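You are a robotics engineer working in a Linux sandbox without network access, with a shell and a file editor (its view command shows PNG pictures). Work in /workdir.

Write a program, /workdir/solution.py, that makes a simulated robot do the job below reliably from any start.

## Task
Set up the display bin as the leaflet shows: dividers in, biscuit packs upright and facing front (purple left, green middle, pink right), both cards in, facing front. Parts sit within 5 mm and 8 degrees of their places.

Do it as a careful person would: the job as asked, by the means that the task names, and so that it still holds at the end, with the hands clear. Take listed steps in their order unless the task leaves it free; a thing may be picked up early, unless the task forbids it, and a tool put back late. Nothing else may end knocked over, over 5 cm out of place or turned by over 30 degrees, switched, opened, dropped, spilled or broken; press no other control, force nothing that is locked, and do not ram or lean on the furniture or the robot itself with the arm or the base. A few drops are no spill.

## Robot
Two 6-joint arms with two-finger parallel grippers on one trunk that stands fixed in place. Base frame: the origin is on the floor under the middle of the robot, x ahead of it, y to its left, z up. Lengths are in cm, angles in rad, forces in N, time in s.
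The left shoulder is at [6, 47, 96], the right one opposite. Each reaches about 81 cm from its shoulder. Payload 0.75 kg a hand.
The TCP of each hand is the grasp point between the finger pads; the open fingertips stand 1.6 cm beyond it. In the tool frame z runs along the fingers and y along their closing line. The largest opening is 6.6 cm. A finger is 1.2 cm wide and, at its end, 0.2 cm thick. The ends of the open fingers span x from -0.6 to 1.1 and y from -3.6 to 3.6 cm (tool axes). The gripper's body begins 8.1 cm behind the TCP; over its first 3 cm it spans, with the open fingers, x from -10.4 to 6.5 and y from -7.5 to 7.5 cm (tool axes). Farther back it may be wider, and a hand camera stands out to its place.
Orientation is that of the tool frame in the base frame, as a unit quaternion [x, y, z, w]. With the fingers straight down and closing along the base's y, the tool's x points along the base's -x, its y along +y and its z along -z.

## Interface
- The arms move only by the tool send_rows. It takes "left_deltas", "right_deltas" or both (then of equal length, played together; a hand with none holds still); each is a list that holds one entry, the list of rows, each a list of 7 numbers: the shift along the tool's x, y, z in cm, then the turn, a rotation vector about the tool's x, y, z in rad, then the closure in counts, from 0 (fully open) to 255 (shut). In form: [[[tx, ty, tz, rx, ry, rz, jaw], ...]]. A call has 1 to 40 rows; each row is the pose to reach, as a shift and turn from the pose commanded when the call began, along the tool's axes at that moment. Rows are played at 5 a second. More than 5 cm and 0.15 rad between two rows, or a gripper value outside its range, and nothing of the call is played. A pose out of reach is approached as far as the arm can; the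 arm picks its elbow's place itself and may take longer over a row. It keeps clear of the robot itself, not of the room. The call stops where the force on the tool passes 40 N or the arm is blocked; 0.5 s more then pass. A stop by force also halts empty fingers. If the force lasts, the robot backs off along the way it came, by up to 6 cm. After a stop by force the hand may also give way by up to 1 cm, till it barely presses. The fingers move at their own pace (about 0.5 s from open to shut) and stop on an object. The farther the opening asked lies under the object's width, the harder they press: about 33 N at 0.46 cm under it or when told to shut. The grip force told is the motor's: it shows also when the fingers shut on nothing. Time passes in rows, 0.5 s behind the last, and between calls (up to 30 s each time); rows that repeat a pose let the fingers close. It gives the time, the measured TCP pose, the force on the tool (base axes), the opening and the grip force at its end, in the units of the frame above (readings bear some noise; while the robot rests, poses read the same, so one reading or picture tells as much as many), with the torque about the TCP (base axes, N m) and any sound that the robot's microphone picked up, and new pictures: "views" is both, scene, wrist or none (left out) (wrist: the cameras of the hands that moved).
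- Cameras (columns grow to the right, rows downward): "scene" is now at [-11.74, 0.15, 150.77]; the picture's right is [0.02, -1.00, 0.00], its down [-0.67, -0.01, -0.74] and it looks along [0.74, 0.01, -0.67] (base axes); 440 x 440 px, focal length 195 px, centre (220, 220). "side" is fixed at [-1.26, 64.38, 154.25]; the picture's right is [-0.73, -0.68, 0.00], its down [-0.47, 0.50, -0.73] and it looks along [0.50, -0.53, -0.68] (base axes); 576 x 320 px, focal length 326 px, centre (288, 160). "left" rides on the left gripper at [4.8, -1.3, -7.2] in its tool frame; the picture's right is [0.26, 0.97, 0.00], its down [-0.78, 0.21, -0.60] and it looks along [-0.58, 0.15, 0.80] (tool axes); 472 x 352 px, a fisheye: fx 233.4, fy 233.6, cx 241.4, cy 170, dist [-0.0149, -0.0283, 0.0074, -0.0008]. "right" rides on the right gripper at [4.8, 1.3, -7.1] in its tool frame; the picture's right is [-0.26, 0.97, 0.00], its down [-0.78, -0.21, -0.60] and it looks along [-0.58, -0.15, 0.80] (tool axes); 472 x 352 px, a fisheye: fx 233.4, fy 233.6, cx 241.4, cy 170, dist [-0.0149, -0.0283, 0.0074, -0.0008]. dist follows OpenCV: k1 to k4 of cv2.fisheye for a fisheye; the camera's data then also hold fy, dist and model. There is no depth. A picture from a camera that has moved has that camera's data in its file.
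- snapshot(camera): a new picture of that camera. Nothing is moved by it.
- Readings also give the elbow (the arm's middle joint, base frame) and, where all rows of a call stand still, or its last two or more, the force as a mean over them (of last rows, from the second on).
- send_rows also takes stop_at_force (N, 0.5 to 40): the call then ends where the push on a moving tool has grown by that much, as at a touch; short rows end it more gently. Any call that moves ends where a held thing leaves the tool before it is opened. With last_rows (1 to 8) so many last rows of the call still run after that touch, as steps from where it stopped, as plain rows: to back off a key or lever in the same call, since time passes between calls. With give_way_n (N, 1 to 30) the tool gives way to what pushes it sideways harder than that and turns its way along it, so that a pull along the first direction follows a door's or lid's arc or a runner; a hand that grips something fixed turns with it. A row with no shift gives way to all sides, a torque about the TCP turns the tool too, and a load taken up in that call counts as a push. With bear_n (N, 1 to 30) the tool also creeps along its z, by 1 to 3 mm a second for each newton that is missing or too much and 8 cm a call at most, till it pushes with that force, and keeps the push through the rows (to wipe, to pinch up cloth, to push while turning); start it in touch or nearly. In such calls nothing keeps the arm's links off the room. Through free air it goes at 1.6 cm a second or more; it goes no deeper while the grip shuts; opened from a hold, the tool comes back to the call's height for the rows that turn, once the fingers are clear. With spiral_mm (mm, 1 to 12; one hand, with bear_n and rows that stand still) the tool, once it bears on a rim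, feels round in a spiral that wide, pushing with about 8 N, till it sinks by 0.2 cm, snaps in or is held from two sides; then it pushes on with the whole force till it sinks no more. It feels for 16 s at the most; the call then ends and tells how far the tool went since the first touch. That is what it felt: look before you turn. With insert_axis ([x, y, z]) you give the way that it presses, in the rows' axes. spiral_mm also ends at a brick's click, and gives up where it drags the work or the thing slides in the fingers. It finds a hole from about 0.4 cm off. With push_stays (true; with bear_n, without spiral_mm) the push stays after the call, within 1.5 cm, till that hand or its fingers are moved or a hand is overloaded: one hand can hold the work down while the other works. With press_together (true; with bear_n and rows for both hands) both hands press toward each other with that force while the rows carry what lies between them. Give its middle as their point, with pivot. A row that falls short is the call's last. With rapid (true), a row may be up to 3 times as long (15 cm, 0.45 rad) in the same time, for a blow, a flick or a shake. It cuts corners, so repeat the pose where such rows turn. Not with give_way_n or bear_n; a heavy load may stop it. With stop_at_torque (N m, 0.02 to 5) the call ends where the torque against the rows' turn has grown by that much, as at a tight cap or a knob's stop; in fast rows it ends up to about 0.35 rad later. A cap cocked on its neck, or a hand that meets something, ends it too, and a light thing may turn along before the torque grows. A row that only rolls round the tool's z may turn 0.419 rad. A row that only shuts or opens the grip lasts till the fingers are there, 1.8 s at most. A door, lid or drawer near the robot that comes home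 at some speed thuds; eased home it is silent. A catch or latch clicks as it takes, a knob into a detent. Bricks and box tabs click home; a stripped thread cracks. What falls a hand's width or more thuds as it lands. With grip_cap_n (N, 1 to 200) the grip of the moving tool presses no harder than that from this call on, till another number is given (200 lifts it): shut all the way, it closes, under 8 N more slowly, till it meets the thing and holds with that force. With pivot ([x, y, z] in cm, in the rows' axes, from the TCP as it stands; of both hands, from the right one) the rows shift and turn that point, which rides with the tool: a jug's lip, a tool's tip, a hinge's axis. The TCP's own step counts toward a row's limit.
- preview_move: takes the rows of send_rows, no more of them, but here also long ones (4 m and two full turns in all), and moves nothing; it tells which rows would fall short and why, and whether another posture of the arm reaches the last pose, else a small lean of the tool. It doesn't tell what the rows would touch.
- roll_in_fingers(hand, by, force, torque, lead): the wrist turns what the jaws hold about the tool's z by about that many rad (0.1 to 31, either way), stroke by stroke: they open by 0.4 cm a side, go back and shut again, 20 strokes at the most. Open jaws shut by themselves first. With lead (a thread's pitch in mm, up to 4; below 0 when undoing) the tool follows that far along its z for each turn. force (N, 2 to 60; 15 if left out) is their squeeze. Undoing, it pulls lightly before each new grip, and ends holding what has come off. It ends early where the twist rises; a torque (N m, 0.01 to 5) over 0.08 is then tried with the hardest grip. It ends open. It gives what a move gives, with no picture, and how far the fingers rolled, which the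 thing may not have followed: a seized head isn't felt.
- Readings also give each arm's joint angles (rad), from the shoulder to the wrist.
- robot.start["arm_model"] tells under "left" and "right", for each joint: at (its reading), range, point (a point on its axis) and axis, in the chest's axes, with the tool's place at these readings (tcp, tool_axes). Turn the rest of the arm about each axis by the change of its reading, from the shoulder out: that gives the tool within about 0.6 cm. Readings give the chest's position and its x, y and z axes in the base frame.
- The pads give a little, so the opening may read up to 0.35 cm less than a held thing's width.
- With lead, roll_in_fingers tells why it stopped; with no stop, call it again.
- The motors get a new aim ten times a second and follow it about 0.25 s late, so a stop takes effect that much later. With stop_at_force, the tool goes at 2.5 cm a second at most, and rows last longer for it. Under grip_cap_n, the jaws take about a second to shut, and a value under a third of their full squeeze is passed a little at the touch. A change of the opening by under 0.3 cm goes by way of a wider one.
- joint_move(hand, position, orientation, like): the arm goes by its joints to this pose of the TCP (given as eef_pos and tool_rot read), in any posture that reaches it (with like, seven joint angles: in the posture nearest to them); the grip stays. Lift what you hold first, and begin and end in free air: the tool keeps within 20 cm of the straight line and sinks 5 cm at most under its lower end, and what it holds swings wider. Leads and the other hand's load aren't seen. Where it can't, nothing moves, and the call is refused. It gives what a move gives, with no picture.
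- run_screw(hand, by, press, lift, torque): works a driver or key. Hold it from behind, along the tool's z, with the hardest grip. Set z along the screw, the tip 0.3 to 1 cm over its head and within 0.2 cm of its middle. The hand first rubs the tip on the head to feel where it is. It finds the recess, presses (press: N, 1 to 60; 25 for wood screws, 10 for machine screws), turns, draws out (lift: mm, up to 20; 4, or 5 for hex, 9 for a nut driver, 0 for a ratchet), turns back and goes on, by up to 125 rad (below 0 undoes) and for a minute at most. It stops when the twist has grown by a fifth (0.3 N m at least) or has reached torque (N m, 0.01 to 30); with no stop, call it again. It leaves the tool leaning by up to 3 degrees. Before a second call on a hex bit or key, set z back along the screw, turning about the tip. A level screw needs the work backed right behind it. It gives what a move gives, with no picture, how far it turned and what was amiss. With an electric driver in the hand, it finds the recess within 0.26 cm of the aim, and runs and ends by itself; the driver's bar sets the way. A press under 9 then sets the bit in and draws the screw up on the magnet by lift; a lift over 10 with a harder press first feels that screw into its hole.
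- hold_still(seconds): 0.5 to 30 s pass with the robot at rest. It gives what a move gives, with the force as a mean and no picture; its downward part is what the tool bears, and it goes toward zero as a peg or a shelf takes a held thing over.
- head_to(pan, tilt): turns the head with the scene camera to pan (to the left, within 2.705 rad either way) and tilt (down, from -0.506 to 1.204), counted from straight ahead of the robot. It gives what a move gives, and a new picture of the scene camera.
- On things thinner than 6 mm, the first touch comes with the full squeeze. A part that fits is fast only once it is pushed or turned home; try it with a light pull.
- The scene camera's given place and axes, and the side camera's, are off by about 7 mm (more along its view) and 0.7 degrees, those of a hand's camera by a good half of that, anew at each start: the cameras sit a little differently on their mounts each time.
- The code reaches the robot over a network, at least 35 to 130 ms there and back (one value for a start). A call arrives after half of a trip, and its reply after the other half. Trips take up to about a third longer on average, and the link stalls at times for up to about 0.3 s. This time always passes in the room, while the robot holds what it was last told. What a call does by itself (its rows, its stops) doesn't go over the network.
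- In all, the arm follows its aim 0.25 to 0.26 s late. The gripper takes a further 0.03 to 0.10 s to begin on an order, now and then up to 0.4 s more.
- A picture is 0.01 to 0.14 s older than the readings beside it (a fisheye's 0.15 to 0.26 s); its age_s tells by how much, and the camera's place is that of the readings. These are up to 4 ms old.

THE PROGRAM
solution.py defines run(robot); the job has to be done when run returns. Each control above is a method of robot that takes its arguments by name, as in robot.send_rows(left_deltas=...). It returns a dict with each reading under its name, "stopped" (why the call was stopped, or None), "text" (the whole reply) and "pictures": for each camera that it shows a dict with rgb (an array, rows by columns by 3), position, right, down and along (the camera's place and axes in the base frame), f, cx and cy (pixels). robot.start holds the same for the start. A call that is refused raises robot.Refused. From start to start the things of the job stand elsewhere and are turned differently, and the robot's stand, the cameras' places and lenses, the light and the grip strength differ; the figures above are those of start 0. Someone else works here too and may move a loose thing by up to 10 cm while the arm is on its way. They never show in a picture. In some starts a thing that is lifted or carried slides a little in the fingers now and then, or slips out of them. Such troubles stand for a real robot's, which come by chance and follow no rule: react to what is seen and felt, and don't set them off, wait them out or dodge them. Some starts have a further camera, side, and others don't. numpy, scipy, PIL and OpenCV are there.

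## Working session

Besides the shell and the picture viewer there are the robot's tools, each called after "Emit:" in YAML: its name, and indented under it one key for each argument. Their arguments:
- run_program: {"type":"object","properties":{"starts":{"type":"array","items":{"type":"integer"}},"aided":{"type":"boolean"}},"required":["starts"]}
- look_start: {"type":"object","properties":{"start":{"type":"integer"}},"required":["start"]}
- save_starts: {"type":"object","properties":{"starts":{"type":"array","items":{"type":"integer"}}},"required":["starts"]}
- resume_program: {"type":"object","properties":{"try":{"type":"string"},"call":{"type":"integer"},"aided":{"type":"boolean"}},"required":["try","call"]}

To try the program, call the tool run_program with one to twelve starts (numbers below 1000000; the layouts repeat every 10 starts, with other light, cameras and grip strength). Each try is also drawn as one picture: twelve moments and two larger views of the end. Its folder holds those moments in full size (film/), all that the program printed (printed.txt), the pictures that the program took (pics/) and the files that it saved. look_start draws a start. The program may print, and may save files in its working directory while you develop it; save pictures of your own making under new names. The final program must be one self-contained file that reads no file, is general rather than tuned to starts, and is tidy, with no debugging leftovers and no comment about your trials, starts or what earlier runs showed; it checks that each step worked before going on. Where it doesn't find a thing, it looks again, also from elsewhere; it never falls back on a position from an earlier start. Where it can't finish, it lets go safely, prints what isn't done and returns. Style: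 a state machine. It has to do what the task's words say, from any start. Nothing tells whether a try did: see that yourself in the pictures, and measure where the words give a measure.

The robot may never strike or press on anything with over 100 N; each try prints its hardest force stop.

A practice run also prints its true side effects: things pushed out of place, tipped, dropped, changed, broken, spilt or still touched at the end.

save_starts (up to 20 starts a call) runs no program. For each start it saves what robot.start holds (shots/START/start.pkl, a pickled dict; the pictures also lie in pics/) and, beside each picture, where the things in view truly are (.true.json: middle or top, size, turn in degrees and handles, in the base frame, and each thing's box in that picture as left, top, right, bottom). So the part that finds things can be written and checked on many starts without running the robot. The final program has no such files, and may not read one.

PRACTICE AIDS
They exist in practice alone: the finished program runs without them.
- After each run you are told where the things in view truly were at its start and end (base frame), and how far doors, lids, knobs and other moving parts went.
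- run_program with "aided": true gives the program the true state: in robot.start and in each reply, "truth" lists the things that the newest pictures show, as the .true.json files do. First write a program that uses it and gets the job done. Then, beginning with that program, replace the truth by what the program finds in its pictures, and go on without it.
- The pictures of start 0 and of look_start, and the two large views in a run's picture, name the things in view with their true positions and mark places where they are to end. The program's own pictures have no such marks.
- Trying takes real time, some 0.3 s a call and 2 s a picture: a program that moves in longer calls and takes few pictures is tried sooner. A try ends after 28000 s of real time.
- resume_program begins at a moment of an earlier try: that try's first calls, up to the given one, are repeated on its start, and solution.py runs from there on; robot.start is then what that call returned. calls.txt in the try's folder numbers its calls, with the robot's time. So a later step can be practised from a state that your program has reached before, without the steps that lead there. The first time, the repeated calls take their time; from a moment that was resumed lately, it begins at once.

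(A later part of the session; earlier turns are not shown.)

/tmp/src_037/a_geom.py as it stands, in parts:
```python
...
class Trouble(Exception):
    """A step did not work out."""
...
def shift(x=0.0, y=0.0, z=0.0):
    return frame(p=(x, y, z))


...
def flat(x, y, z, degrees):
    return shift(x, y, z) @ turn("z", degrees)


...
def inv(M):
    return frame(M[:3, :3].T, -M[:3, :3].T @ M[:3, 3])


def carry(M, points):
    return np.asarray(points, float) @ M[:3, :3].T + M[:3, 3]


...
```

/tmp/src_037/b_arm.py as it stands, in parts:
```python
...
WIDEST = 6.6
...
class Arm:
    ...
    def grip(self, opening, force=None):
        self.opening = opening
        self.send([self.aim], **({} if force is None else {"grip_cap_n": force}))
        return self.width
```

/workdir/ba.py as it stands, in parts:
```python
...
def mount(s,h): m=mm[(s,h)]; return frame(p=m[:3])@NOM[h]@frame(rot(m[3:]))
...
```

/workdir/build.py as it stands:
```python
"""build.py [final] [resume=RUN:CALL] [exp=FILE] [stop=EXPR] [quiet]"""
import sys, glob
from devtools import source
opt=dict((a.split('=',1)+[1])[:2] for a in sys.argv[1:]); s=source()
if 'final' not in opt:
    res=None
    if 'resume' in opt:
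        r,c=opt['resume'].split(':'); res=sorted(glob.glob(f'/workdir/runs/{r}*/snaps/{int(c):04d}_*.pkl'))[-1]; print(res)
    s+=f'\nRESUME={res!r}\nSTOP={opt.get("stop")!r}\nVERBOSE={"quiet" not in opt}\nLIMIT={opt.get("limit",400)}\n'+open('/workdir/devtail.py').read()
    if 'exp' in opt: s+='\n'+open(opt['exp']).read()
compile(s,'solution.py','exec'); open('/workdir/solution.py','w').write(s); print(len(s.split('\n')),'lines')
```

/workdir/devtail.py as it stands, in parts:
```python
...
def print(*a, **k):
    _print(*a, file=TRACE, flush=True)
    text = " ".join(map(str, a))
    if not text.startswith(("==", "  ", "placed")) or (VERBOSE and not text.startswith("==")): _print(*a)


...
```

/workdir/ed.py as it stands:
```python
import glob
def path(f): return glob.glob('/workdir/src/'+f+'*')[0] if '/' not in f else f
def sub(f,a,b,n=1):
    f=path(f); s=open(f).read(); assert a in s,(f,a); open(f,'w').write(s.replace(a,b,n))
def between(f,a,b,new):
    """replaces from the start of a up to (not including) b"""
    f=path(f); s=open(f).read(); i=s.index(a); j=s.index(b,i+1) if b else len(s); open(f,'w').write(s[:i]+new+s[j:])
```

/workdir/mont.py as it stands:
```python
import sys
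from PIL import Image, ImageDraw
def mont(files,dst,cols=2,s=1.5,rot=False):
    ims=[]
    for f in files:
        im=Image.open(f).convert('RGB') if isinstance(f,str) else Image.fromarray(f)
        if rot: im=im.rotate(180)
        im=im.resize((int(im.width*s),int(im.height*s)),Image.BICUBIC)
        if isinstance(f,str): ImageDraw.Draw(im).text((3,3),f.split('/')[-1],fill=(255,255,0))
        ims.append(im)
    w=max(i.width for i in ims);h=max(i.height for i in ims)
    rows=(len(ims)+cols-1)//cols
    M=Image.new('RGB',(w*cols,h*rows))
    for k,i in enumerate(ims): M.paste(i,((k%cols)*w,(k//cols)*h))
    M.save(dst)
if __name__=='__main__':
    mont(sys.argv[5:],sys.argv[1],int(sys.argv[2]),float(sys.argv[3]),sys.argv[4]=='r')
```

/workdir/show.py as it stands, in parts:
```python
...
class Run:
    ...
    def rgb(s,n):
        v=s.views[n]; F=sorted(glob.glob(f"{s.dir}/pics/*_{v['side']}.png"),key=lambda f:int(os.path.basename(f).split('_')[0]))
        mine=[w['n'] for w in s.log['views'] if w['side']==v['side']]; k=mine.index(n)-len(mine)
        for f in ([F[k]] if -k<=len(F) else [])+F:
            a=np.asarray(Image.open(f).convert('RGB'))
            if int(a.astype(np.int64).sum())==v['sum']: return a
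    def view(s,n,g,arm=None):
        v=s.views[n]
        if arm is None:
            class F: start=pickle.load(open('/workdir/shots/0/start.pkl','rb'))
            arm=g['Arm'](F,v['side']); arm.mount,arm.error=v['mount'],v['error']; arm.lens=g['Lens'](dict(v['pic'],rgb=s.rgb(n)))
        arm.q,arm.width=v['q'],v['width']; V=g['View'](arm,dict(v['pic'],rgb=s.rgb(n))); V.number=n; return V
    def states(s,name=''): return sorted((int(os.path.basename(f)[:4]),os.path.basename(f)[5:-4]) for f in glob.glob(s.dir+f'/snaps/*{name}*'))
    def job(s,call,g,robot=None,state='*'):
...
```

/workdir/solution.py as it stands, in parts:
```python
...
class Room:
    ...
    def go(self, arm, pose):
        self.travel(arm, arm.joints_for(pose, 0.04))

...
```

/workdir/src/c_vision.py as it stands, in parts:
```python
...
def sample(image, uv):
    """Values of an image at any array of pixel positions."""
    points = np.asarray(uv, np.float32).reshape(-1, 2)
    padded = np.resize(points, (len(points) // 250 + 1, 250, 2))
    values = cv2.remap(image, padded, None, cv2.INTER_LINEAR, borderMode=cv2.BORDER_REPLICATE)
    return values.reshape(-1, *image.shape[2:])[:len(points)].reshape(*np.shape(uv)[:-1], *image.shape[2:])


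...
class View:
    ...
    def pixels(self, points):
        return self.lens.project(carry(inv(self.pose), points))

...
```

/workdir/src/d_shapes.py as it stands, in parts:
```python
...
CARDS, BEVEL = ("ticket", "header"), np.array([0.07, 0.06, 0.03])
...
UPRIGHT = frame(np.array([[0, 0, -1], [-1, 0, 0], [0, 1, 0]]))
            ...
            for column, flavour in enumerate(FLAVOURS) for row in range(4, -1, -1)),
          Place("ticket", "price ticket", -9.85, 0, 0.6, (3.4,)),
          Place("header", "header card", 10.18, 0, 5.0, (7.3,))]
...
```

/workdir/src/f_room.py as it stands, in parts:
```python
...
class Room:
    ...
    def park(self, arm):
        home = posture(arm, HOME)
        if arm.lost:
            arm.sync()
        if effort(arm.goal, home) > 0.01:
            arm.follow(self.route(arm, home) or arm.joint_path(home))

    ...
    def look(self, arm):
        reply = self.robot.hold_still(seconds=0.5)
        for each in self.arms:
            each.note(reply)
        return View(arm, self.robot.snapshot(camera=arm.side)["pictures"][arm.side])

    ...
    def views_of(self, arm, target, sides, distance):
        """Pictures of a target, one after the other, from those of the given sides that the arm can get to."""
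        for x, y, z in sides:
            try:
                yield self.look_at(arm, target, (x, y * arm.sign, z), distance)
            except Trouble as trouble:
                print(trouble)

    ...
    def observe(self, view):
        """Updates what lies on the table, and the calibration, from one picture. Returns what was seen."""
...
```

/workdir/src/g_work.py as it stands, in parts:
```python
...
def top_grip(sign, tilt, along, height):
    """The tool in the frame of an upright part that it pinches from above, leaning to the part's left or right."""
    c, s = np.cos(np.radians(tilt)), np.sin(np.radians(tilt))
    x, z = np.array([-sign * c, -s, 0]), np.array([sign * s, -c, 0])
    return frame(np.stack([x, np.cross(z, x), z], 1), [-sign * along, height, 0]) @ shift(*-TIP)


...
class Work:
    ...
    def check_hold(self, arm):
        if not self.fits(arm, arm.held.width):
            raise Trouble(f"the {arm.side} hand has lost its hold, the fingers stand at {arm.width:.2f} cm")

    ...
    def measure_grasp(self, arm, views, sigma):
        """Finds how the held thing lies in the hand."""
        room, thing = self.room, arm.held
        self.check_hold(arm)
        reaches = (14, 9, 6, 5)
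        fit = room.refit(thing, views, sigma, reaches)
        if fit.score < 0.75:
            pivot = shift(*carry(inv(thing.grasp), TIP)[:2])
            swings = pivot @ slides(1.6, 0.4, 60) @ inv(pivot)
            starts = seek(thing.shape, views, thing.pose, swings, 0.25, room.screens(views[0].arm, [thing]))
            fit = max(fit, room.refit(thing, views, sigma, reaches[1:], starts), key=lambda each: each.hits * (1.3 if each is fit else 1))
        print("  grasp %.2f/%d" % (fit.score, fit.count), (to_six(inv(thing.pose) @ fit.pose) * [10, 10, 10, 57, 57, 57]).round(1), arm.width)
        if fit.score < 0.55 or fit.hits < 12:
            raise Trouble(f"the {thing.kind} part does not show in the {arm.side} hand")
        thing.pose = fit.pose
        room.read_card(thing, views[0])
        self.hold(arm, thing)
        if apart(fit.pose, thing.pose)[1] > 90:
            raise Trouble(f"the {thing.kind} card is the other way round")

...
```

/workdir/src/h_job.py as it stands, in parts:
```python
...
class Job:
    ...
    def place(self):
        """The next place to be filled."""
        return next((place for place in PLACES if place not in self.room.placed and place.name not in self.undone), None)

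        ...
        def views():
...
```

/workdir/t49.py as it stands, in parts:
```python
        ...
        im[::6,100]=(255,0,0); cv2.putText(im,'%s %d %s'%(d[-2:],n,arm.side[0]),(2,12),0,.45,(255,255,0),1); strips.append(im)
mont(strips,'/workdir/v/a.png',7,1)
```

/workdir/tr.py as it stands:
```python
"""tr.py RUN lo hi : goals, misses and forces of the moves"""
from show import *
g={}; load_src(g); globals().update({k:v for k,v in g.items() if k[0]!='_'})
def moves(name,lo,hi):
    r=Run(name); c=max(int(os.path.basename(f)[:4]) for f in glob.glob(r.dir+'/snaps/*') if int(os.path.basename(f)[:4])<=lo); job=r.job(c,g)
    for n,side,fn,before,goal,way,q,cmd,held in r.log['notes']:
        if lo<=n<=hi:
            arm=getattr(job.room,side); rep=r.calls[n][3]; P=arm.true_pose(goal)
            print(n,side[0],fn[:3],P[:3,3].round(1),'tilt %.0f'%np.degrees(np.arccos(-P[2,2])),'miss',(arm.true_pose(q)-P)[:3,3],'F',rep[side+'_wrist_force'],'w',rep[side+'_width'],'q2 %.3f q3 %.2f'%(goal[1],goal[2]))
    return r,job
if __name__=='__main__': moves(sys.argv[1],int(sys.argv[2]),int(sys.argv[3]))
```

```bash
cd /workdir && cat > exp_i.py <<'E'
def experiment(job):
    room = job.room; arm = room.right
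    for x, z in ((-9.7, 3.3), (10.1, 7.0)):
        for yaw in (0, 180):
            for y, tilt in ((-1.0, 15), (-7.0, 35)):
                P = room.bin.pose @ shift(x, y, z + 3.0) @ UPRIGHT @ top_grip(-1 if yaw else 1, -tilt if not yaw else tilt, 0, 0)
                cam = carry(inv(room.bin.pose) @ P, arm.mount[:3, 3])
                P = shift(x - cam[0]) @ P
                arm.opening = WIDEST
                try:
                    room.go(arm, P); v = room.look(arm); seen = room.observe(v)
                    print(v.number, carry(inv(room.bin.pose), v.eye), room.bin in seen)
                except Trouble as t: print(t)
    for v in room.views_of(arm, carry(room.bin.pose, [-9.7, -3, 2]), ((0, 1, 0.45), (-0.3, 1, 0.6)), 16):
        print(v.number, room.bin in room.observe(v), carry(inv(room.bin.pose), v.eye))
    room.park(arm)
E
python build.py resume=037_start43:136 exp=exp_i.py
```

```text
/workdir/runs/037_start43/snaps/0136_take_plate.pkl
2843 lines
```

Emit:
resume_program:
  try: "037_start43"
  call: 136

```text
start 43: the program ran to its end; ended at 282 s after 29 calls; force stops 0; side effects: none; picture: runs/041_start43/film.png
truly, at the start (base frame, cm): bin divider middle [65.7, -35.1, 77.6], turned -104.0 degrees; bin divider middle [68.6, -35.8, 77.6], turned -104.0 degrees; price ticket middle [62.6, -34.3, 77.0], turned -104.0 degrees; header card middle [71.6, -36.5, 78.2], turned -104.0 degrees; blueberry biscuit pack middle [54.8, -45.8, 75.0], turned -89.0 degrees; blueberry biscuit pack middle [31.1, 15.7, 75.0], turned -81.0 degrees; blueberry biscuit pack middle [74.1, 31.6, 75.0], turned -93.0 degrees; blueberry biscuit pack middle [38.5, -31.9, 75.0], turned -97.0 degrees; blueberry biscuit pack middle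 [55.4, 20.8, 75.0], turned -108.0 degrees; matcha biscuit pack middle [52.4, -32.7, 75.0], turned -69.0 degrees; matcha biscuit pack middle [55.2, 31.2, 75.0], turned -78.0 degrees; matcha biscuit pack middle [45.1, -44.3, 75.0], turned -86.0 degrees; matcha biscuit pack middle [53.3, 46.3, 75.0], turned -94.0 degrees; matcha biscuit pack middle [61.9, 42.2, 75.0], turned -93.0 degrees; strawberry biscuit pack middle [42.4, 25.3, 75.0], turned -2.0 degrees; strawberry biscuit pack middle [41.2, -21.2, 75.0], turned -117.0 degrees
truly, at the end (base frame, cm): bin divider middle [65.7, -35.1, 77.6], turned -104.0 degrees; bin divider middle [68.6, -35.8, 77.6], turned -104.0 degrees; price ticket middle [62.6, -34.3, 77.0], turned -104.0 degrees; header card middle [71.6, -36.5, 78.2], turned -104.0 degrees; blueberry biscuit pack middle [54.8, -45.8, 75.0], turned -89.0 degrees; blueberry biscuit pack middle [31.4, 22.3, 75.0], turned -180.0 degrees; blueberry biscuit pack middle [74.1, 31.6, 75.0], turned -93.0 degrees; blueberry biscuit pack middle [38.5, -31.9, 75.0], turned -97.0 degrees; blueberry biscuit pack middle [55.4, 20.8, 75.0], turned -108.0 degrees; matcha biscuit pack middle [52.4, -32.7, 75.0], turned -69.0 degrees; matcha biscuit pack middle [55.2, 31.2, 75.0], turned -78.0 degrees; matcha biscuit pack middle [45.1, -44.3, 75.0], turned -86.0 degrees; matcha biscuit pack middle [53.3, 46.3, 75.0], turned -94.0 degrees; matcha biscuit pack middle [61.9, 42.2, 75.0], turned -93.0 degrees; strawberry biscuit pack middle [42.4, 25.3, 75.0], turned -2.0 degrees; strawberry biscuit pack middle [41.2, -21.2, 75.0], turned -117.0 degrees
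140 [-9.68  1.09 15.73] True
143 [-9.67 -8.26 15.7 ] True
147 [-9.59 -7.53 13.41] True
150 [ -9.66 -15.53  10.83] True
the right hand cannot reach its goal
154 [10.2  -8.26 19.66] True
the right hand cannot reach its goal
158 [ 10.11 -15.43  14.6 ] False
161 True [-10.68 -17.68   8.46]
164 True [-10.92 -16.79   9.85]
  table 74.02 offsets [array([ 0.3, -0.2,  0.1, -2.6,  0.5,  1.6]), array([-0.8, -0.2,  0.3,  2. ,  2.5, -3. ])]
   bin [41.98  0.39] 3.1
   rack [ 66.05 -35.75] -14.2
   15 packs: pu 73.6 31.1 -94 c2; pu 54.9 20.5 -108 c2; pi 63.3 20.0 -90 c2; pi 42.0 25.0 -2 c2; gr 61.5 41.7 -93 c2; pi 33.4 45.0 -110 c2; gr 54.8 30.8 -79 c2; gr 53.0 45.9 -95 c2; pi 61.8 -20.3 -75 c2; pu 37.6 -32.1 -97 c2; pi 40.4 -21.4 -117 c2; pu 53.8 -46.0 -89 c2; gr 51.5 -33.0 -70 c2; gr 44.2 -44.5 -86 c2; pu 30.9 22.1 -180 c2
calls 165 pictures 8 robot time 281.5 real 36 cpu 7
```

```bash
cd /workdir && cat > t50.py <<'E'
from tr import *
r=Run('041_start43'); job=r.job(-1,g); B=job.room.bin.pose; ims=[]
def cut(n,X0,ys,Zs,half=1.6,sc=90):
    v=r.view(n,g); v.pose=r.views[n]['pose']; xs=np.arange(-half,half,1/sc)
    P=np.array([[[X0+x,y,z] for x in xs] for y,z in zip(ys,Zs)]); uv=v.pixels(carry(B,P.reshape(-1,3))).reshape(len(ys),len(xs),2)
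    im=cv2.remap(r.rgb(n),uv.astype(np.float32),None,cv2.INTER_CUBIC)
    for k in np.arange(-1.5,1.6,.5): im[::9,int((k+half)*sc)]=(255,0,0) if abs(k)<.1 else (0,0,255)
    cv2.putText(im,'%d x0=%.1f'%(n,X0),(2,12),0,.45,(255,255,0),1); return im
ys=np.linspace(-8,8,400)
for n in (140,143,147): ims.append(cut(n,-9.5,ys,0*ys+2.8))
ims.append(cut(154,10,np.linspace(-11,5,400),0*ys+7))
zs=np.linspace(4.2,-.24,400)
for n in (150,161,164): ims.append(cut(n,-9.5,0*zs-4.68,zs))
ims.append(cut(158,10,0*zs-8.35,zs+4))
mont(ims,'/workdir/v/a.png',4,1)
E
python t50.py
```

```text
(no output)
```

View /workdir/v/a.png

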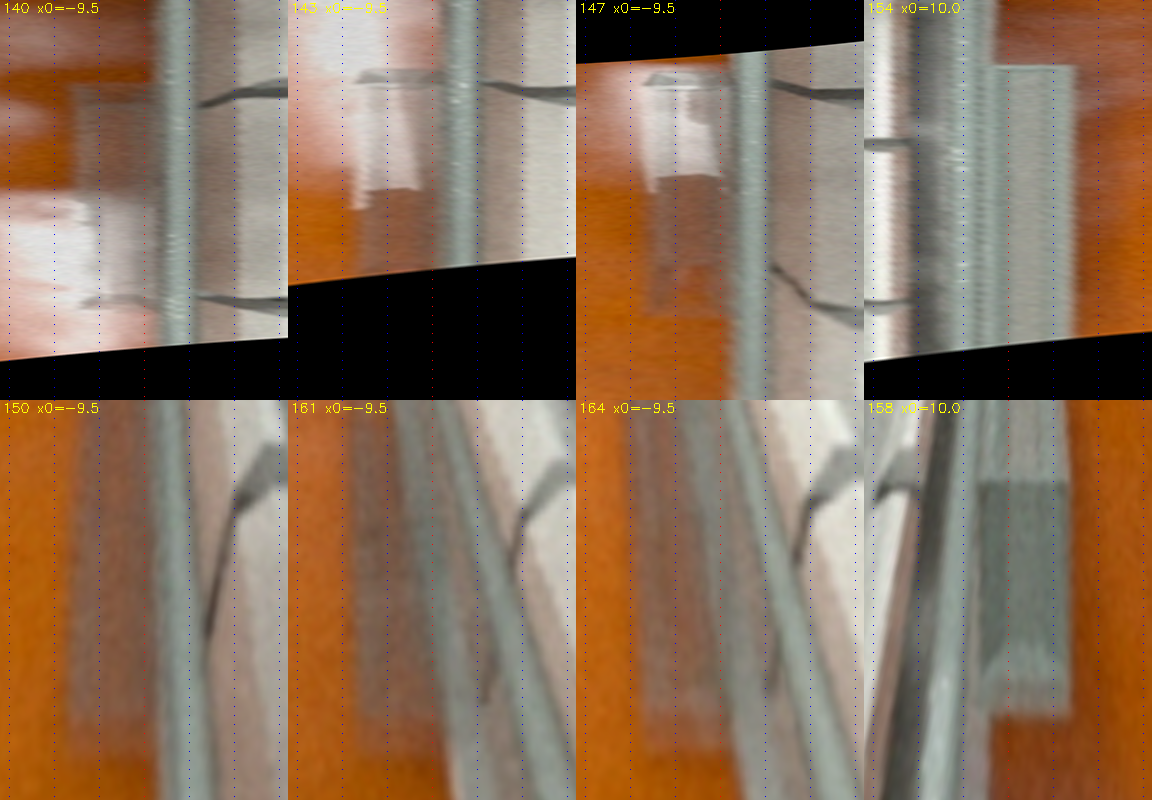

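```bash
cd /workdir && python - <<'E'
from ed import *
sub('d','"price ticket", -9.85, 0,','"price ticket", -9.65, 0,')
sub('g','''        self.check_hold(arm)
        arm.grip(arm.width + 0.6)
''','''        self.check_hold(arm)
        if thing.kind in CARDS and abs((inv(room.bin.pose @ place.seat) @ thing.pose)[2, 3]) > 0.45:
            raise Trouble(f"the {place.name} has gone down beside its holder")
        arm.grip(arm.width + 0.6)
''')
E
cat > t51.py <<'E'
from tr import *
r=Run('037_start40'); T=flat(56,-46.9,75.1,-79)
for n,v in r.views.items():
    if n<200 and v['side']=='right' and n>32:
        V=r.view(n,g); V.pose=v['pose']; uv=V.pixels(T[None,:3,3])
        if sample(V.free,uv)[0]>.5: print(n,uv.round(),'%.0f'%np.linalg.norm(V.eye-T[:3,3]),[(f['kind'],'%.2f/%d'%(f['score'],f['count'])) for f in r.log['fits'] if f['n']==n and np.linalg.norm(f['pose'][:2,3]-T[:2,3])<4])
print([s for s in r.states() if s[1]!='choose'][:5])
E
python t51.py
```

```text
71 [[168. 242.]] 34 []
74 [[189. 229.]] 35 [('group', '0.13/40'), ('group', '0.15/40'), ('group', '0.20/37'), ('group', '0.20/40'), ('group', '0.50/40'), ('group', '0.43/32')]
77 [[350. 242.]] 36 []
86 [[120.  60.]] 34 [('group', '0.57/40'), ('group', '0.53/40'), ('group', '0.55/40'), ('group', '0.54/40')]
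89 [[281. 200.]] 34 [('group', '0.23/40'), ('group', '0.11/40')]
137 [[189. 227.]] 35 [('group', '0.21/40'), ('group', '0.18/40'), ('group', '0.11/40'), ('group', '0.21/40'), ('group', '0.53/40'), ('group', '0.50/40'), ('group', '0.55/40'), ('group', '0.52/40')]
140 [[349. 241.]] 36 []
149 [[120.  60.]] 34 [('group', '0.56/40'), ('group', '0.54/40'), ('group', '0.54/40'), ('group', '0.54/40')]
152 [[278. 202.]] 34 [('group', '0.28/40'), ('group', '0.19/40'), ('group', '0.55/40')]
160 [[313. 254.]] 39 []
170 [[211. 262.]] 38 []
[(0, 'calibrate'), (32, 'survey'), (103, 'search'), (157, 'shift_pack'), (164, 'put_down')]
```

```bash
cd /workdir && python show.py 037_start40 a 3 1.0 74 86 89
```

```text
[74, 86, 89]
```

View /workdir/v/a.png

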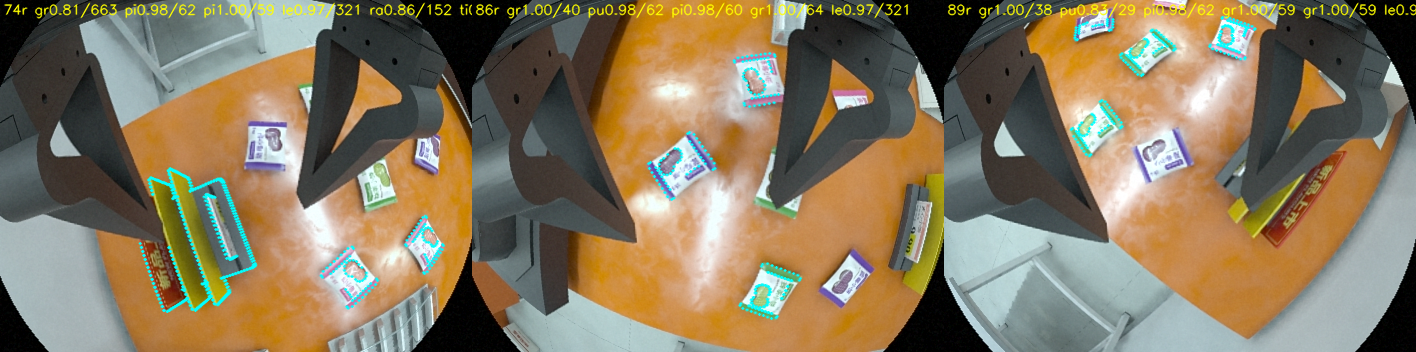

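```bash
cd /workdir && wc -l src/* && cat build.py
```

```text
   149 src/a_geom.py
   254 src/b_arm.py
   262 src/c_vision.py
   378 src/d_shapes.py
   169 src/e_world.py
   452 src/f_room.py
   619 src/g_work.py
   407 src/h_job.py
  2690 total
"""build.py [final] [resume=RUN:CALL] [exp=FILE] [stop=EXPR] [quiet]"""
import sys, glob
from devtools import source
opt=dict((a.split('=',1)+[1])[:2] for a in sys.argv[1:]); s=source()
if 'final' not in opt:
    res=None
    if 'resume' in opt:
        r,c=opt['resume'].split(':'); res=sorted(glob.glob(f'/workdir/runs/{r}*/snaps/{int(c):04d}_*.pkl'))[-1]; print(res)
    s+=f'\nRESUME={res!r}\nSTOP={opt.get("stop")!r}\nVERBOSE={"quiet" not in opt}\nLIMIT={opt.get("limit",400)}\n'+open('/workdir/devtail.py').read()
    if 'exp' in opt: s+='\n'+open(opt['exp']).read()
compile(s,'solution.py','exec'); open('/workdir/solution.py','w').write(s); print(len(s.split('\n')),'lines')
```

```bash
cd /workdir && cat src/h_job.py
```

```text
# ---------------------------------------------------------------- the job

# How many rounds, and how many troubles, one task may take before it is left undone.
MOST_ROUNDS, MOST_TROUBLES = 40, 8


def lane(pose, low, high, margin):
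    """An upright box around the given corners of a thing's frame."""
    return Solids.box([low[0] - margin, low[1] - margin, -200], [high[0] + margin, high[1] + margin, 200]).at(pose)


class Job:
    """The state machine. Each state is a method that returns the name of the next state."""

    def __init__(self, robot):
        self.room = Room(robot)
        self.work = Work(self.room)
        self.state, self.undone = "choose", []
        self.rounds, self.troubles = Counter(), Counter()
        self.calibrated, self.cramped, self.written_off, self.failed_passes = False, False, 0, 0
        self.bin_home = self.rack_home = self.part = self.picker = None

    def step(self):
        try:
            self.state = getattr(self, self.state)()
        except (Trouble, self.room.robot.Refused) as trouble:
            print(f"{self.task}, {self.state}: {trouble}")
            self.troubles[self.task] += 1
            self.state = "choose" if self.state == "recover" else "recover"

    @property
    def place(self):
        """The next place to be filled."""
        return next((place for place in PLACES if place not in self.room.placed and place.name not in self.undone), None)

    @property
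    def task(self):
        tasks = ["finding the bin and the rack"] * (not (self.room.bin and self.room.rack))
        tasks += [place.name for place in PLACES if place not in self.room.placed]
        tasks += ["putting the bin back"] * (self.bin_home is not None) + ["putting the rack back"] * (self.rack_home is not None)
        return next((task for task in tasks if task not in self.undone), "parking")

    @property
    def bin_goal(self):
        """The pose of the bin while it is filled; the farther it is off the middle, the nearer it has to be."""
        room, pose = self.room, self.room.bin.pose
        x = NEAREST_X if self.cramped else WORKING_X - 0.35 * abs(pose[1, 3])
        return pose if self.bin_loaded or (room.holder and room.holder.held.kind in PLATES) else flat(x, pose[1, 3], room.table, heading(pose))

    @property
    def bin_loaded(self):
        return any(place.kind in FLAVOURS for place in self.room.placed)

    def lanes(self):
        """Where no pack is to be left lying."""
        room = self.room
        solids = lane(self.bin_goal, [-20, -13.3], [30, 13.3], 3.5)
        if room.stock or self.rack_home is not None:
            solids = solids + lane(shift(y=room.rack.pose[1, 3]), [50, -9], [90, 9], 3)
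        return solids

    def in_the_way(self, solids):
        packs = [pack for pack in self.room.packs if solids.clearance(carry(pack.pose, pack.skin)) < 0]
        return min(packs, key=lambda pack: pack.pose[0, 3], default=None)

    def reach(self, arm, place, grip):
        """By how many cm the arm reaches a place, and the way down to it, with this grip on the part."""
        return min(arm.reserve(raised(self.bin_goal @ place.seat @ grip, cm)) for cm in (0, place.approach))

    def least_reach(self, place):
        """The reach to ask for at a place: less than usual where no grip of either arm has that much."""
        return min(0.5, max(self.reach(arm, place, grip) for arm in self.room.arms for grip in setting_grips(place.kind, arm)) - 0.3)

    def choices(self, arm, place):
        """The grips with which an arm can set a part into its place."""
        least = self.least_reach(place)
        return [grip for grip in setting_grips(place.kind, arm) if self.reach(arm, place, grip) > least]

    def ready(self, arm):
        """Whether an arm holds the next part in a way that lets it set it in."""
        place, grip = self.place, inv(arm.held.grasp)
        return (place is not None and arm.held.kind == place.kind and place.admits(grip)
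                and self.reach(arm, place, grip) > self.least_reach(place) - 1.2)

    def plate_choices(self, arm, index):
        """The grips on a plate in the rack that also serve at its place in the bin, or all where none does."""
        kind = STOCK[index]
        place = self.place if kind == self.place.kind else [place for place in PLACES if place.kind == kind][STOCK[:index].count(kind)]
        return self.choices(arm, place) or setting_grips(kind, arm)

    def rack_cost(self, arm):
        """Gives, for a pose of the rack, by how much its plates are out of reach."""
        choices = {index: self.plate_choices(arm, index) for index in self.room.stock}
        return lambda pose: max(1.0 - min(1.0, max(arm.reserve(pose @ shift(TIPPING) @ groove(index, lean=TIPPED) @ grip) for grip in grips))
                                for index, grips in choices.items())

    def lying_cost(self, arm, part, clutter):
        """Gives, for a pose of a lying part, how far it is from one in which it can be picked up.

        A card has to stick out over the table's edge with one end, so that it can be pinched.
        """
        room, rim, length = self.room, part.skin, part.half[0]
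        grips = passing_grips(arm)[:1] + SQUARE_GRIPS[-6:] if part.kind in FLAVOURS else EDGE_GRIPS

        def cost(pose):
            overlap, far = -clutter.clearance(carry(pose, rim)), np.linalg.norm(pose[:2, 3] - arm.shoulder[:2])
            if part.kind in CARDS:
                inward, askew = (inv(room.brink) @ pose)[1, 3], abs(room.brink[:3, 0] @ pose[:3, 0])
                return (abs(inward - 0.35 * length) + 0.8 * length * askew ** 2 + 0.5 * max(0, abs(pose[0, 3] - 42) - 8)
                        + 20 * max(0, 1.1 - inward) + 3 * max(0, overlap + 0.1))
            outward = max(0, far - 74.5, abs(pose[1, 3] - room.bin.pose[1, 3]) - 49) + 0.15 * max(0, far - 70)
            return 2 * max(0, overlap) + 2 * outward + 0.1 * far * (part.kind in PLATES) - handiest(arm, pose, grips, clutter)[0]
        return cost

    # ------------------------------------------------------------ states

    def choose(self):
        room, place, task = self.room, self.place, self.task
        self.rounds[task] += 1
        if self.rounds[task] > MOST_ROUNDS or self.troubles[task] > MOST_TROUBLES:
            return "give_up"
        if not room.bin or not room.rack:
            return "finish" if self.undone else "survey" if self.calibrated else "calibrate"
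        if room.bin_in_doubt:
            return "find_bin"
        if room.holder:
            return "insert" if self.ready(room.holder) else "hand_over"
        if len(room.missing) > self.written_off:
            return "search"
        if place is None:
            return {"putting the bin back": "return_bin", "putting the rack back": "return_rack", "parking": "finish"}[task]
        if not -3 < room.bin.pose[0, 3] - self.bin_goal[0, 3] < 0.8:
            self.part, self.picker = self.in_the_way(lane(self.bin_goal, [-10.7, -13.3], [0, 13.3], 2.0)), None
            return "shift_pack" if self.part else "pull_bin"
        self.part = next((plate for plate in room.strays if plate.kind == place.kind), None)
        return "take_pack" if place.kind in FLAVOURS else "take_stray" if self.part else "take_plate"

    def calibrate(self):
        room = self.room
        for arm in room.arms:
            room.park(arm)
        for arm in room.arms:
            views = []
            room.travel(arm, posture(arm, SURVEY[self.troubles[self.task] % len(SURVEY)]))
            for opening in (1.2, 3.0, 4.8, WIDEST):
                arm.grip(opening)
                views.append(room.look(arm))
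            if not calibrate_mount(arm, views):
                raise Trouble(f"the {arm.side} camera does not show the fingers")
        self.calibrated = True
        return "survey"

    def survey(self):
        room, views = self.room, []
        for arm in room.arms:
            for view in room.tour(arm):
                room.observe(view)
                views.append(view)
            for x, y, side in ((-3, 3, (-0.7, 0.2, 1)), (0, 6, (0.1, 0.8, 1)), (0, 0, (-0.4, 0.4, 1))) if room.bin else ():
                for view in room.views_of(arm, carry(room.bin.pose, [x, y * arm.sign, 2]), [side], 22):
                    room.observe(view)
            room.park(arm)
        for view in views:
            view.refresh()
        if not room.bin:
            raise Trouble("the bin is not to be seen")
        room.sight_leaflet(views)
        if not room.sight_rack([view for view in views if spot_rack(view, room.table)][:3], 5):
            raise Trouble("the rack is not to be seen")
        return "choose"

    def search(self):
        """Looks for missing parts: plates at the rack, and then anything around the last lead and over the whole table."""
        room, tried = self.room, []

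        def views():
            first = room.left if room.lead is None else room.nearer(room.lead)
            if room.lead is not None:
                x, y = room.lead[:2, 3]
                yield from room.views_of(first, [x, y, room.table], ((-0.6, 0.4, 1), (-0.6, -0.3, 1)), 28)
                for aside in (0, 10, -10) if x < 36 else ():
                    yield from room.views_of(first, [18, y + aside, room.table], [(0.8, 0.1, 1)], 20)
            if set(room.missing) & set(PLATES):
                yield from room.views_of(room.nearer(room.rack.pose), room.rack.pose[:3, 3], ((-1, 0, 1), (-0.5, 0.6, 1)), 30)
            for arm in (first, room.other(first)):
                yield from room.tour(arm)
                room.park(arm)

        for view in views():
            room.observe(view)
            for kind in set(room.missing) & set(PLATES):
                for guess in room.spot_strays(view, kind):
                    if kind in room.missing and all(apart(guess, other)[0] > 5 for other in tried):
                        tried.append(guess)
                        room.find_stray(kind, guess)
            if len(room.missing) <= self.written_off:
                break
        self.written_off = len(room.missing)
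        return "choose"

    def search_again(self):
        """Starts over in the search for the part that is needed now, having moved any pack that may hide it."""
        self.written_off = 0
        self.troubles[self.task] += 2
        self.part, self.picker = next((pack for pack in self.room.packs if pack.pose[2, 3] > self.room.table + 1.4), None), None
        print(f"{self.task}: no such part is to be seen")
        return "shift_pack" if self.part else "choose"

    def find_bin(self):
        room = self.room
        self.work.look_at_bin(room.other(room.holder) if room.holder else room.arms[self.troubles[self.task] % 2])
        return "choose"

    def pull_bin(self):
        if self.bin_home is None:
            self.bin_home = self.room.bin.pose
        self.work.pull_bin(self.bin_goal)
        return "choose"

    def take_plate(self):
        room = self.room
        arm = room.nearer(room.rack.pose)
        index = min((index for index, plate in room.stock.items() if plate.kind == self.place.kind), default=None)
        if index is None:
            return "search_again"
        self.work.look_at_rack()
        if self.rack_cost(arm)(room.rack.pose) > 0.6:
            return "pull_rack"
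        pose = room.rack.pose @ shift(TIPPING) @ groove(index, lean=TIPPED)
        grip = max(self.plate_choices(arm, index), key=lambda grip: min(arm.reserve(pose @ grip), 0.3))
        self.work.pick_plate(arm, index, grip)
        return "choose"

    def take_stray(self):
        """Picks up a fallen plate, or has it pushed to where it can be picked up."""
        room, plate = self.room, self.part
        clutter, grips = room.clutter([plate]) + room.top, stray_grips(plate)
        arm, (spare, grip) = max(((arm, handiest(arm, plate.lying, grips, clutter)) for arm in room.arms), key=lambda pair: pair[1][0])
        print("  spare %.2f" % spare, arm.side, next(i for i, g in enumerate(grips) if g is grip))
        if spare < -0.2:
            return "push_part"
        self.work.pick_stray(arm, plate, grip)
        self.failed_passes, self.cramped = 0, False
        return "choose"

    def pull_rack(self):
        """Draws the rack nearer by the top edge of a plate in it."""
        room = self.room
        arm, start, reach = room.nearer(room.rack.pose), room.rack.pose, self.rack_cost(room.nearer(room.rack.pose))
        if self.rack_home is None:
            self.rack_home = start
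        plate = max(room.stock.values(), key=lambda plate: plate.kind == "divider")
        length, height, thickness = PLATES[plate.kind][0]
        back = (carry(inv(start) @ plate.pose, [0, height, -thickness]), np.array([-1, 0, 0]), 0.6 * length)
        fixed = room.clutter([room.rack, *room.stock.values(), *room.packs]) + room.top

        def cost(pose):
            rim = carry(pose, grid([-6, -2, 2, 6], [-9, 9], [1]))
            return (reach(pose) + 0.04 * abs(wrap(heading(pose) - heading(self.rack_home)))
                    + 0.15 * abs(pose[1, 3] - self.rack_home[1, 3]) + max(0, 1.5 - fixed.clearance(rim)))

        path, poses = plan_push(arm, start, [back], 8.0, 1.6, cost, fixed)
        if not path:
            raise Trouble("no pull brings the rack nearer")
        swept = [lane(pose, [-6.1, -6], [6.1, 6], 1.5) + lane(pose, [-2, -9], [5, 9], 1) for pose in poses[2:]]
        self.part, self.picker = self.in_the_way(sum(swept, Solids())), None
        if self.part:
            return "shift_pack"
        self.work.push(arm, path)
        room.move_rack(poses[-2])
        return "choose"

    def take_pack(self):
        """Picks the handiest pack of the next flavour, or has it moved to where it can be picked."""
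        room, options = self.room, []
        pickers = [room.other(arm) for arm in room.arms if self.choices(arm, self.place)]
        for pack in room.packs:
            if pack.kind == self.place.kind:
                picker = max(pickers, key=lambda arm: arm is room.nearer(pack.pose))
                spare, grip = handiest(picker, pack.lying, passing_grips(picker), room.clutter([pack]) + room.top)
                across = spare < 0 and picker is not room.nearer(pack.pose)
                options.append(((pack.setbacks // 2 + across, -spare), pack, picker, spare, grip))
        if not options:
            return "search_again"
        _, self.part, self.picker, spare, grip = min(options, key=lambda option: option[0])
        if spare < 0 or room.cover(self.part):
            return "shift_pack"
        self.work.pick_pack(self.picker, self.part, grip)
        self.failed_passes = 0
        return "choose"

    def shift_pack(self):
        """Picks a pack, or the one that lies on it, in any way, to lay it down elsewhere."""
        room = self.room
        pack = self.part = room.cover(self.part) or self.part
        arm = room.nearer(pack.pose)
        spare, grip = handiest(arm, pack.lying, SHIFTING_GRIPS, room.clutter([pack]) + room.top)
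        if spare < -min(0.1 + 0.2 * pack.setbacks, 0.55):
            return "push_part"
        self.work.pick_pack(arm, pack, grip)
        return "put_down"

    def put_down(self):
        arm = self.room.holder
        spot = self.work.free_spot(arm, self.picker, Solids()) if self.picker is self.room.other(arm) else None
        for keep_clear in (self.lanes(), lane(self.bin_goal, [-10.7, -13.3], [30, 13.3], 2.0)):
            spot = self.work.free_spot(arm, arm, keep_clear) if spot is None else spot
        if spot is None:
            raise Trouble("there is no free spot on the table")
        self.work.put_down(arm, spot)
        return "choose"

    def push_part(self):
        """Pushes a part that no grip fits into a better pose, or clears a pack next to it away."""
        room, part = self.room, self.part
        arm, clutter = room.nearer(part.pose), room.clutter([part])
        if part.kind in PLATES and not (self.cramped or self.bin_loaded) and room.bin.solids.clearance(carry(part.pose, part.skin)) < 8:
            self.cramped = True
            return "choose"
        if part.kind in CARDS and (room.brink is None or room.nearer(room.brink) is not arm):
            room.find_brink(arm)
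            return "choose"
        if self.work.nudge(arm, part, self.lying_cost(arm, part, clutter)):
            return "choose"
        near = [pack for pack in room.packs if pack is not part and apart(pack.pose, part.pose)[0] < part.half[0] + 10
                and handiest(room.nearer(pack.pose), pack.lying, SHIFTING_GRIPS, room.clutter([pack]))[0] >= -0.1]
        if not near:
            raise Trouble(f"a {part.kind} part lies where it cannot be got at")
        self.part, self.picker = min(near, key=lambda pack: apart(pack.pose, part.pose)[0]), None
        return "shift_pack"

    def hand_over(self):
        """Passes the held part to the other hand: with a grip that can set it in, or else with one that leads to such a grip."""
        giver, grips = self.room.holder, []
        thing, taker = giver.held, self.room.other(giver)
        lay_down = thing.by_edges and thing.kind in FLAVOURS
        if self.place and thing.kind == self.place.kind:
            grips, own = self.choices(taker, self.place), self.choices(giver, self.place)
            if not lay_down:
                grips += sorted(holding_grips(thing.kind), key=lambda grip: not any(hands_apart(thing.kind, grip, each) for each in own))
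        options = list(itertools.islice(self.work.passes(giver, grips), self.failed_passes + 1))
        if not options:
            return "put_down" if lay_down else "let_go"
        self.failed_passes += 1
        self.work.hand_over(giver, *options[-1])
        self.failed_passes = 0
        return "choose"

    def let_go(self):
        self.work.let_go(self.room.holder)
        return "choose"

    def insert(self):
        arm = self.room.holder
        self.work.insert(arm, self.place)
        self.room.park(arm)
        return "choose"

    def return_bin(self):
        self.part, self.picker = self.in_the_way(lane(self.bin_home, [-25, -13.3], [10.8, 13.3], 1.0)), None
        if self.part:
            return "shift_pack"
        self.work.push_bin(self.bin_home)
        self.bin_home = None
        return "choose"

    def return_rack(self):
        room, home = self.room, self.rack_home
        self.work.look_at_rack()

        def cost(pose):
            return apart(pose, home)[0] + 0.15 * apart(pose, home)[1]

        if cost(room.rack.pose) < 2.0:
            self.rack_home = None
            return "choose"
        arm = room.nearer(room.rack.pose)
        path, poses = plan_push(arm, room.rack.pose, box_faces(RACK, RACK[2], 1.2), 8.0, 1.0, cost, room.clutter([room.rack]))
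        if not path:
            raise Trouble("no push brings the rack home")
        self.work.push(arm, path)
        room.move_rack(poses[-2])
        return "choose"

    def recover(self):
        if self.part:
            self.part.setbacks += 1
        for arm in sorted(self.room.arms, key=lambda arm: arm.held is not None):
            self.work.get_clear(arm)
        return "choose"

    def give_up(self):
        """Leaves the present task undone."""
        self.undone.append(self.task)
        return None if self.undone[-1] == "parking" else "choose"

    def finish(self):
        for arm in self.room.arms:
            self.room.park(arm)
        return None


def run(robot):
    job = Job(robot)
    while job.state:
        job.step()
    print("Not done: " + ", ".join(job.undone) if job.undone else "The display bin is set up.")
```

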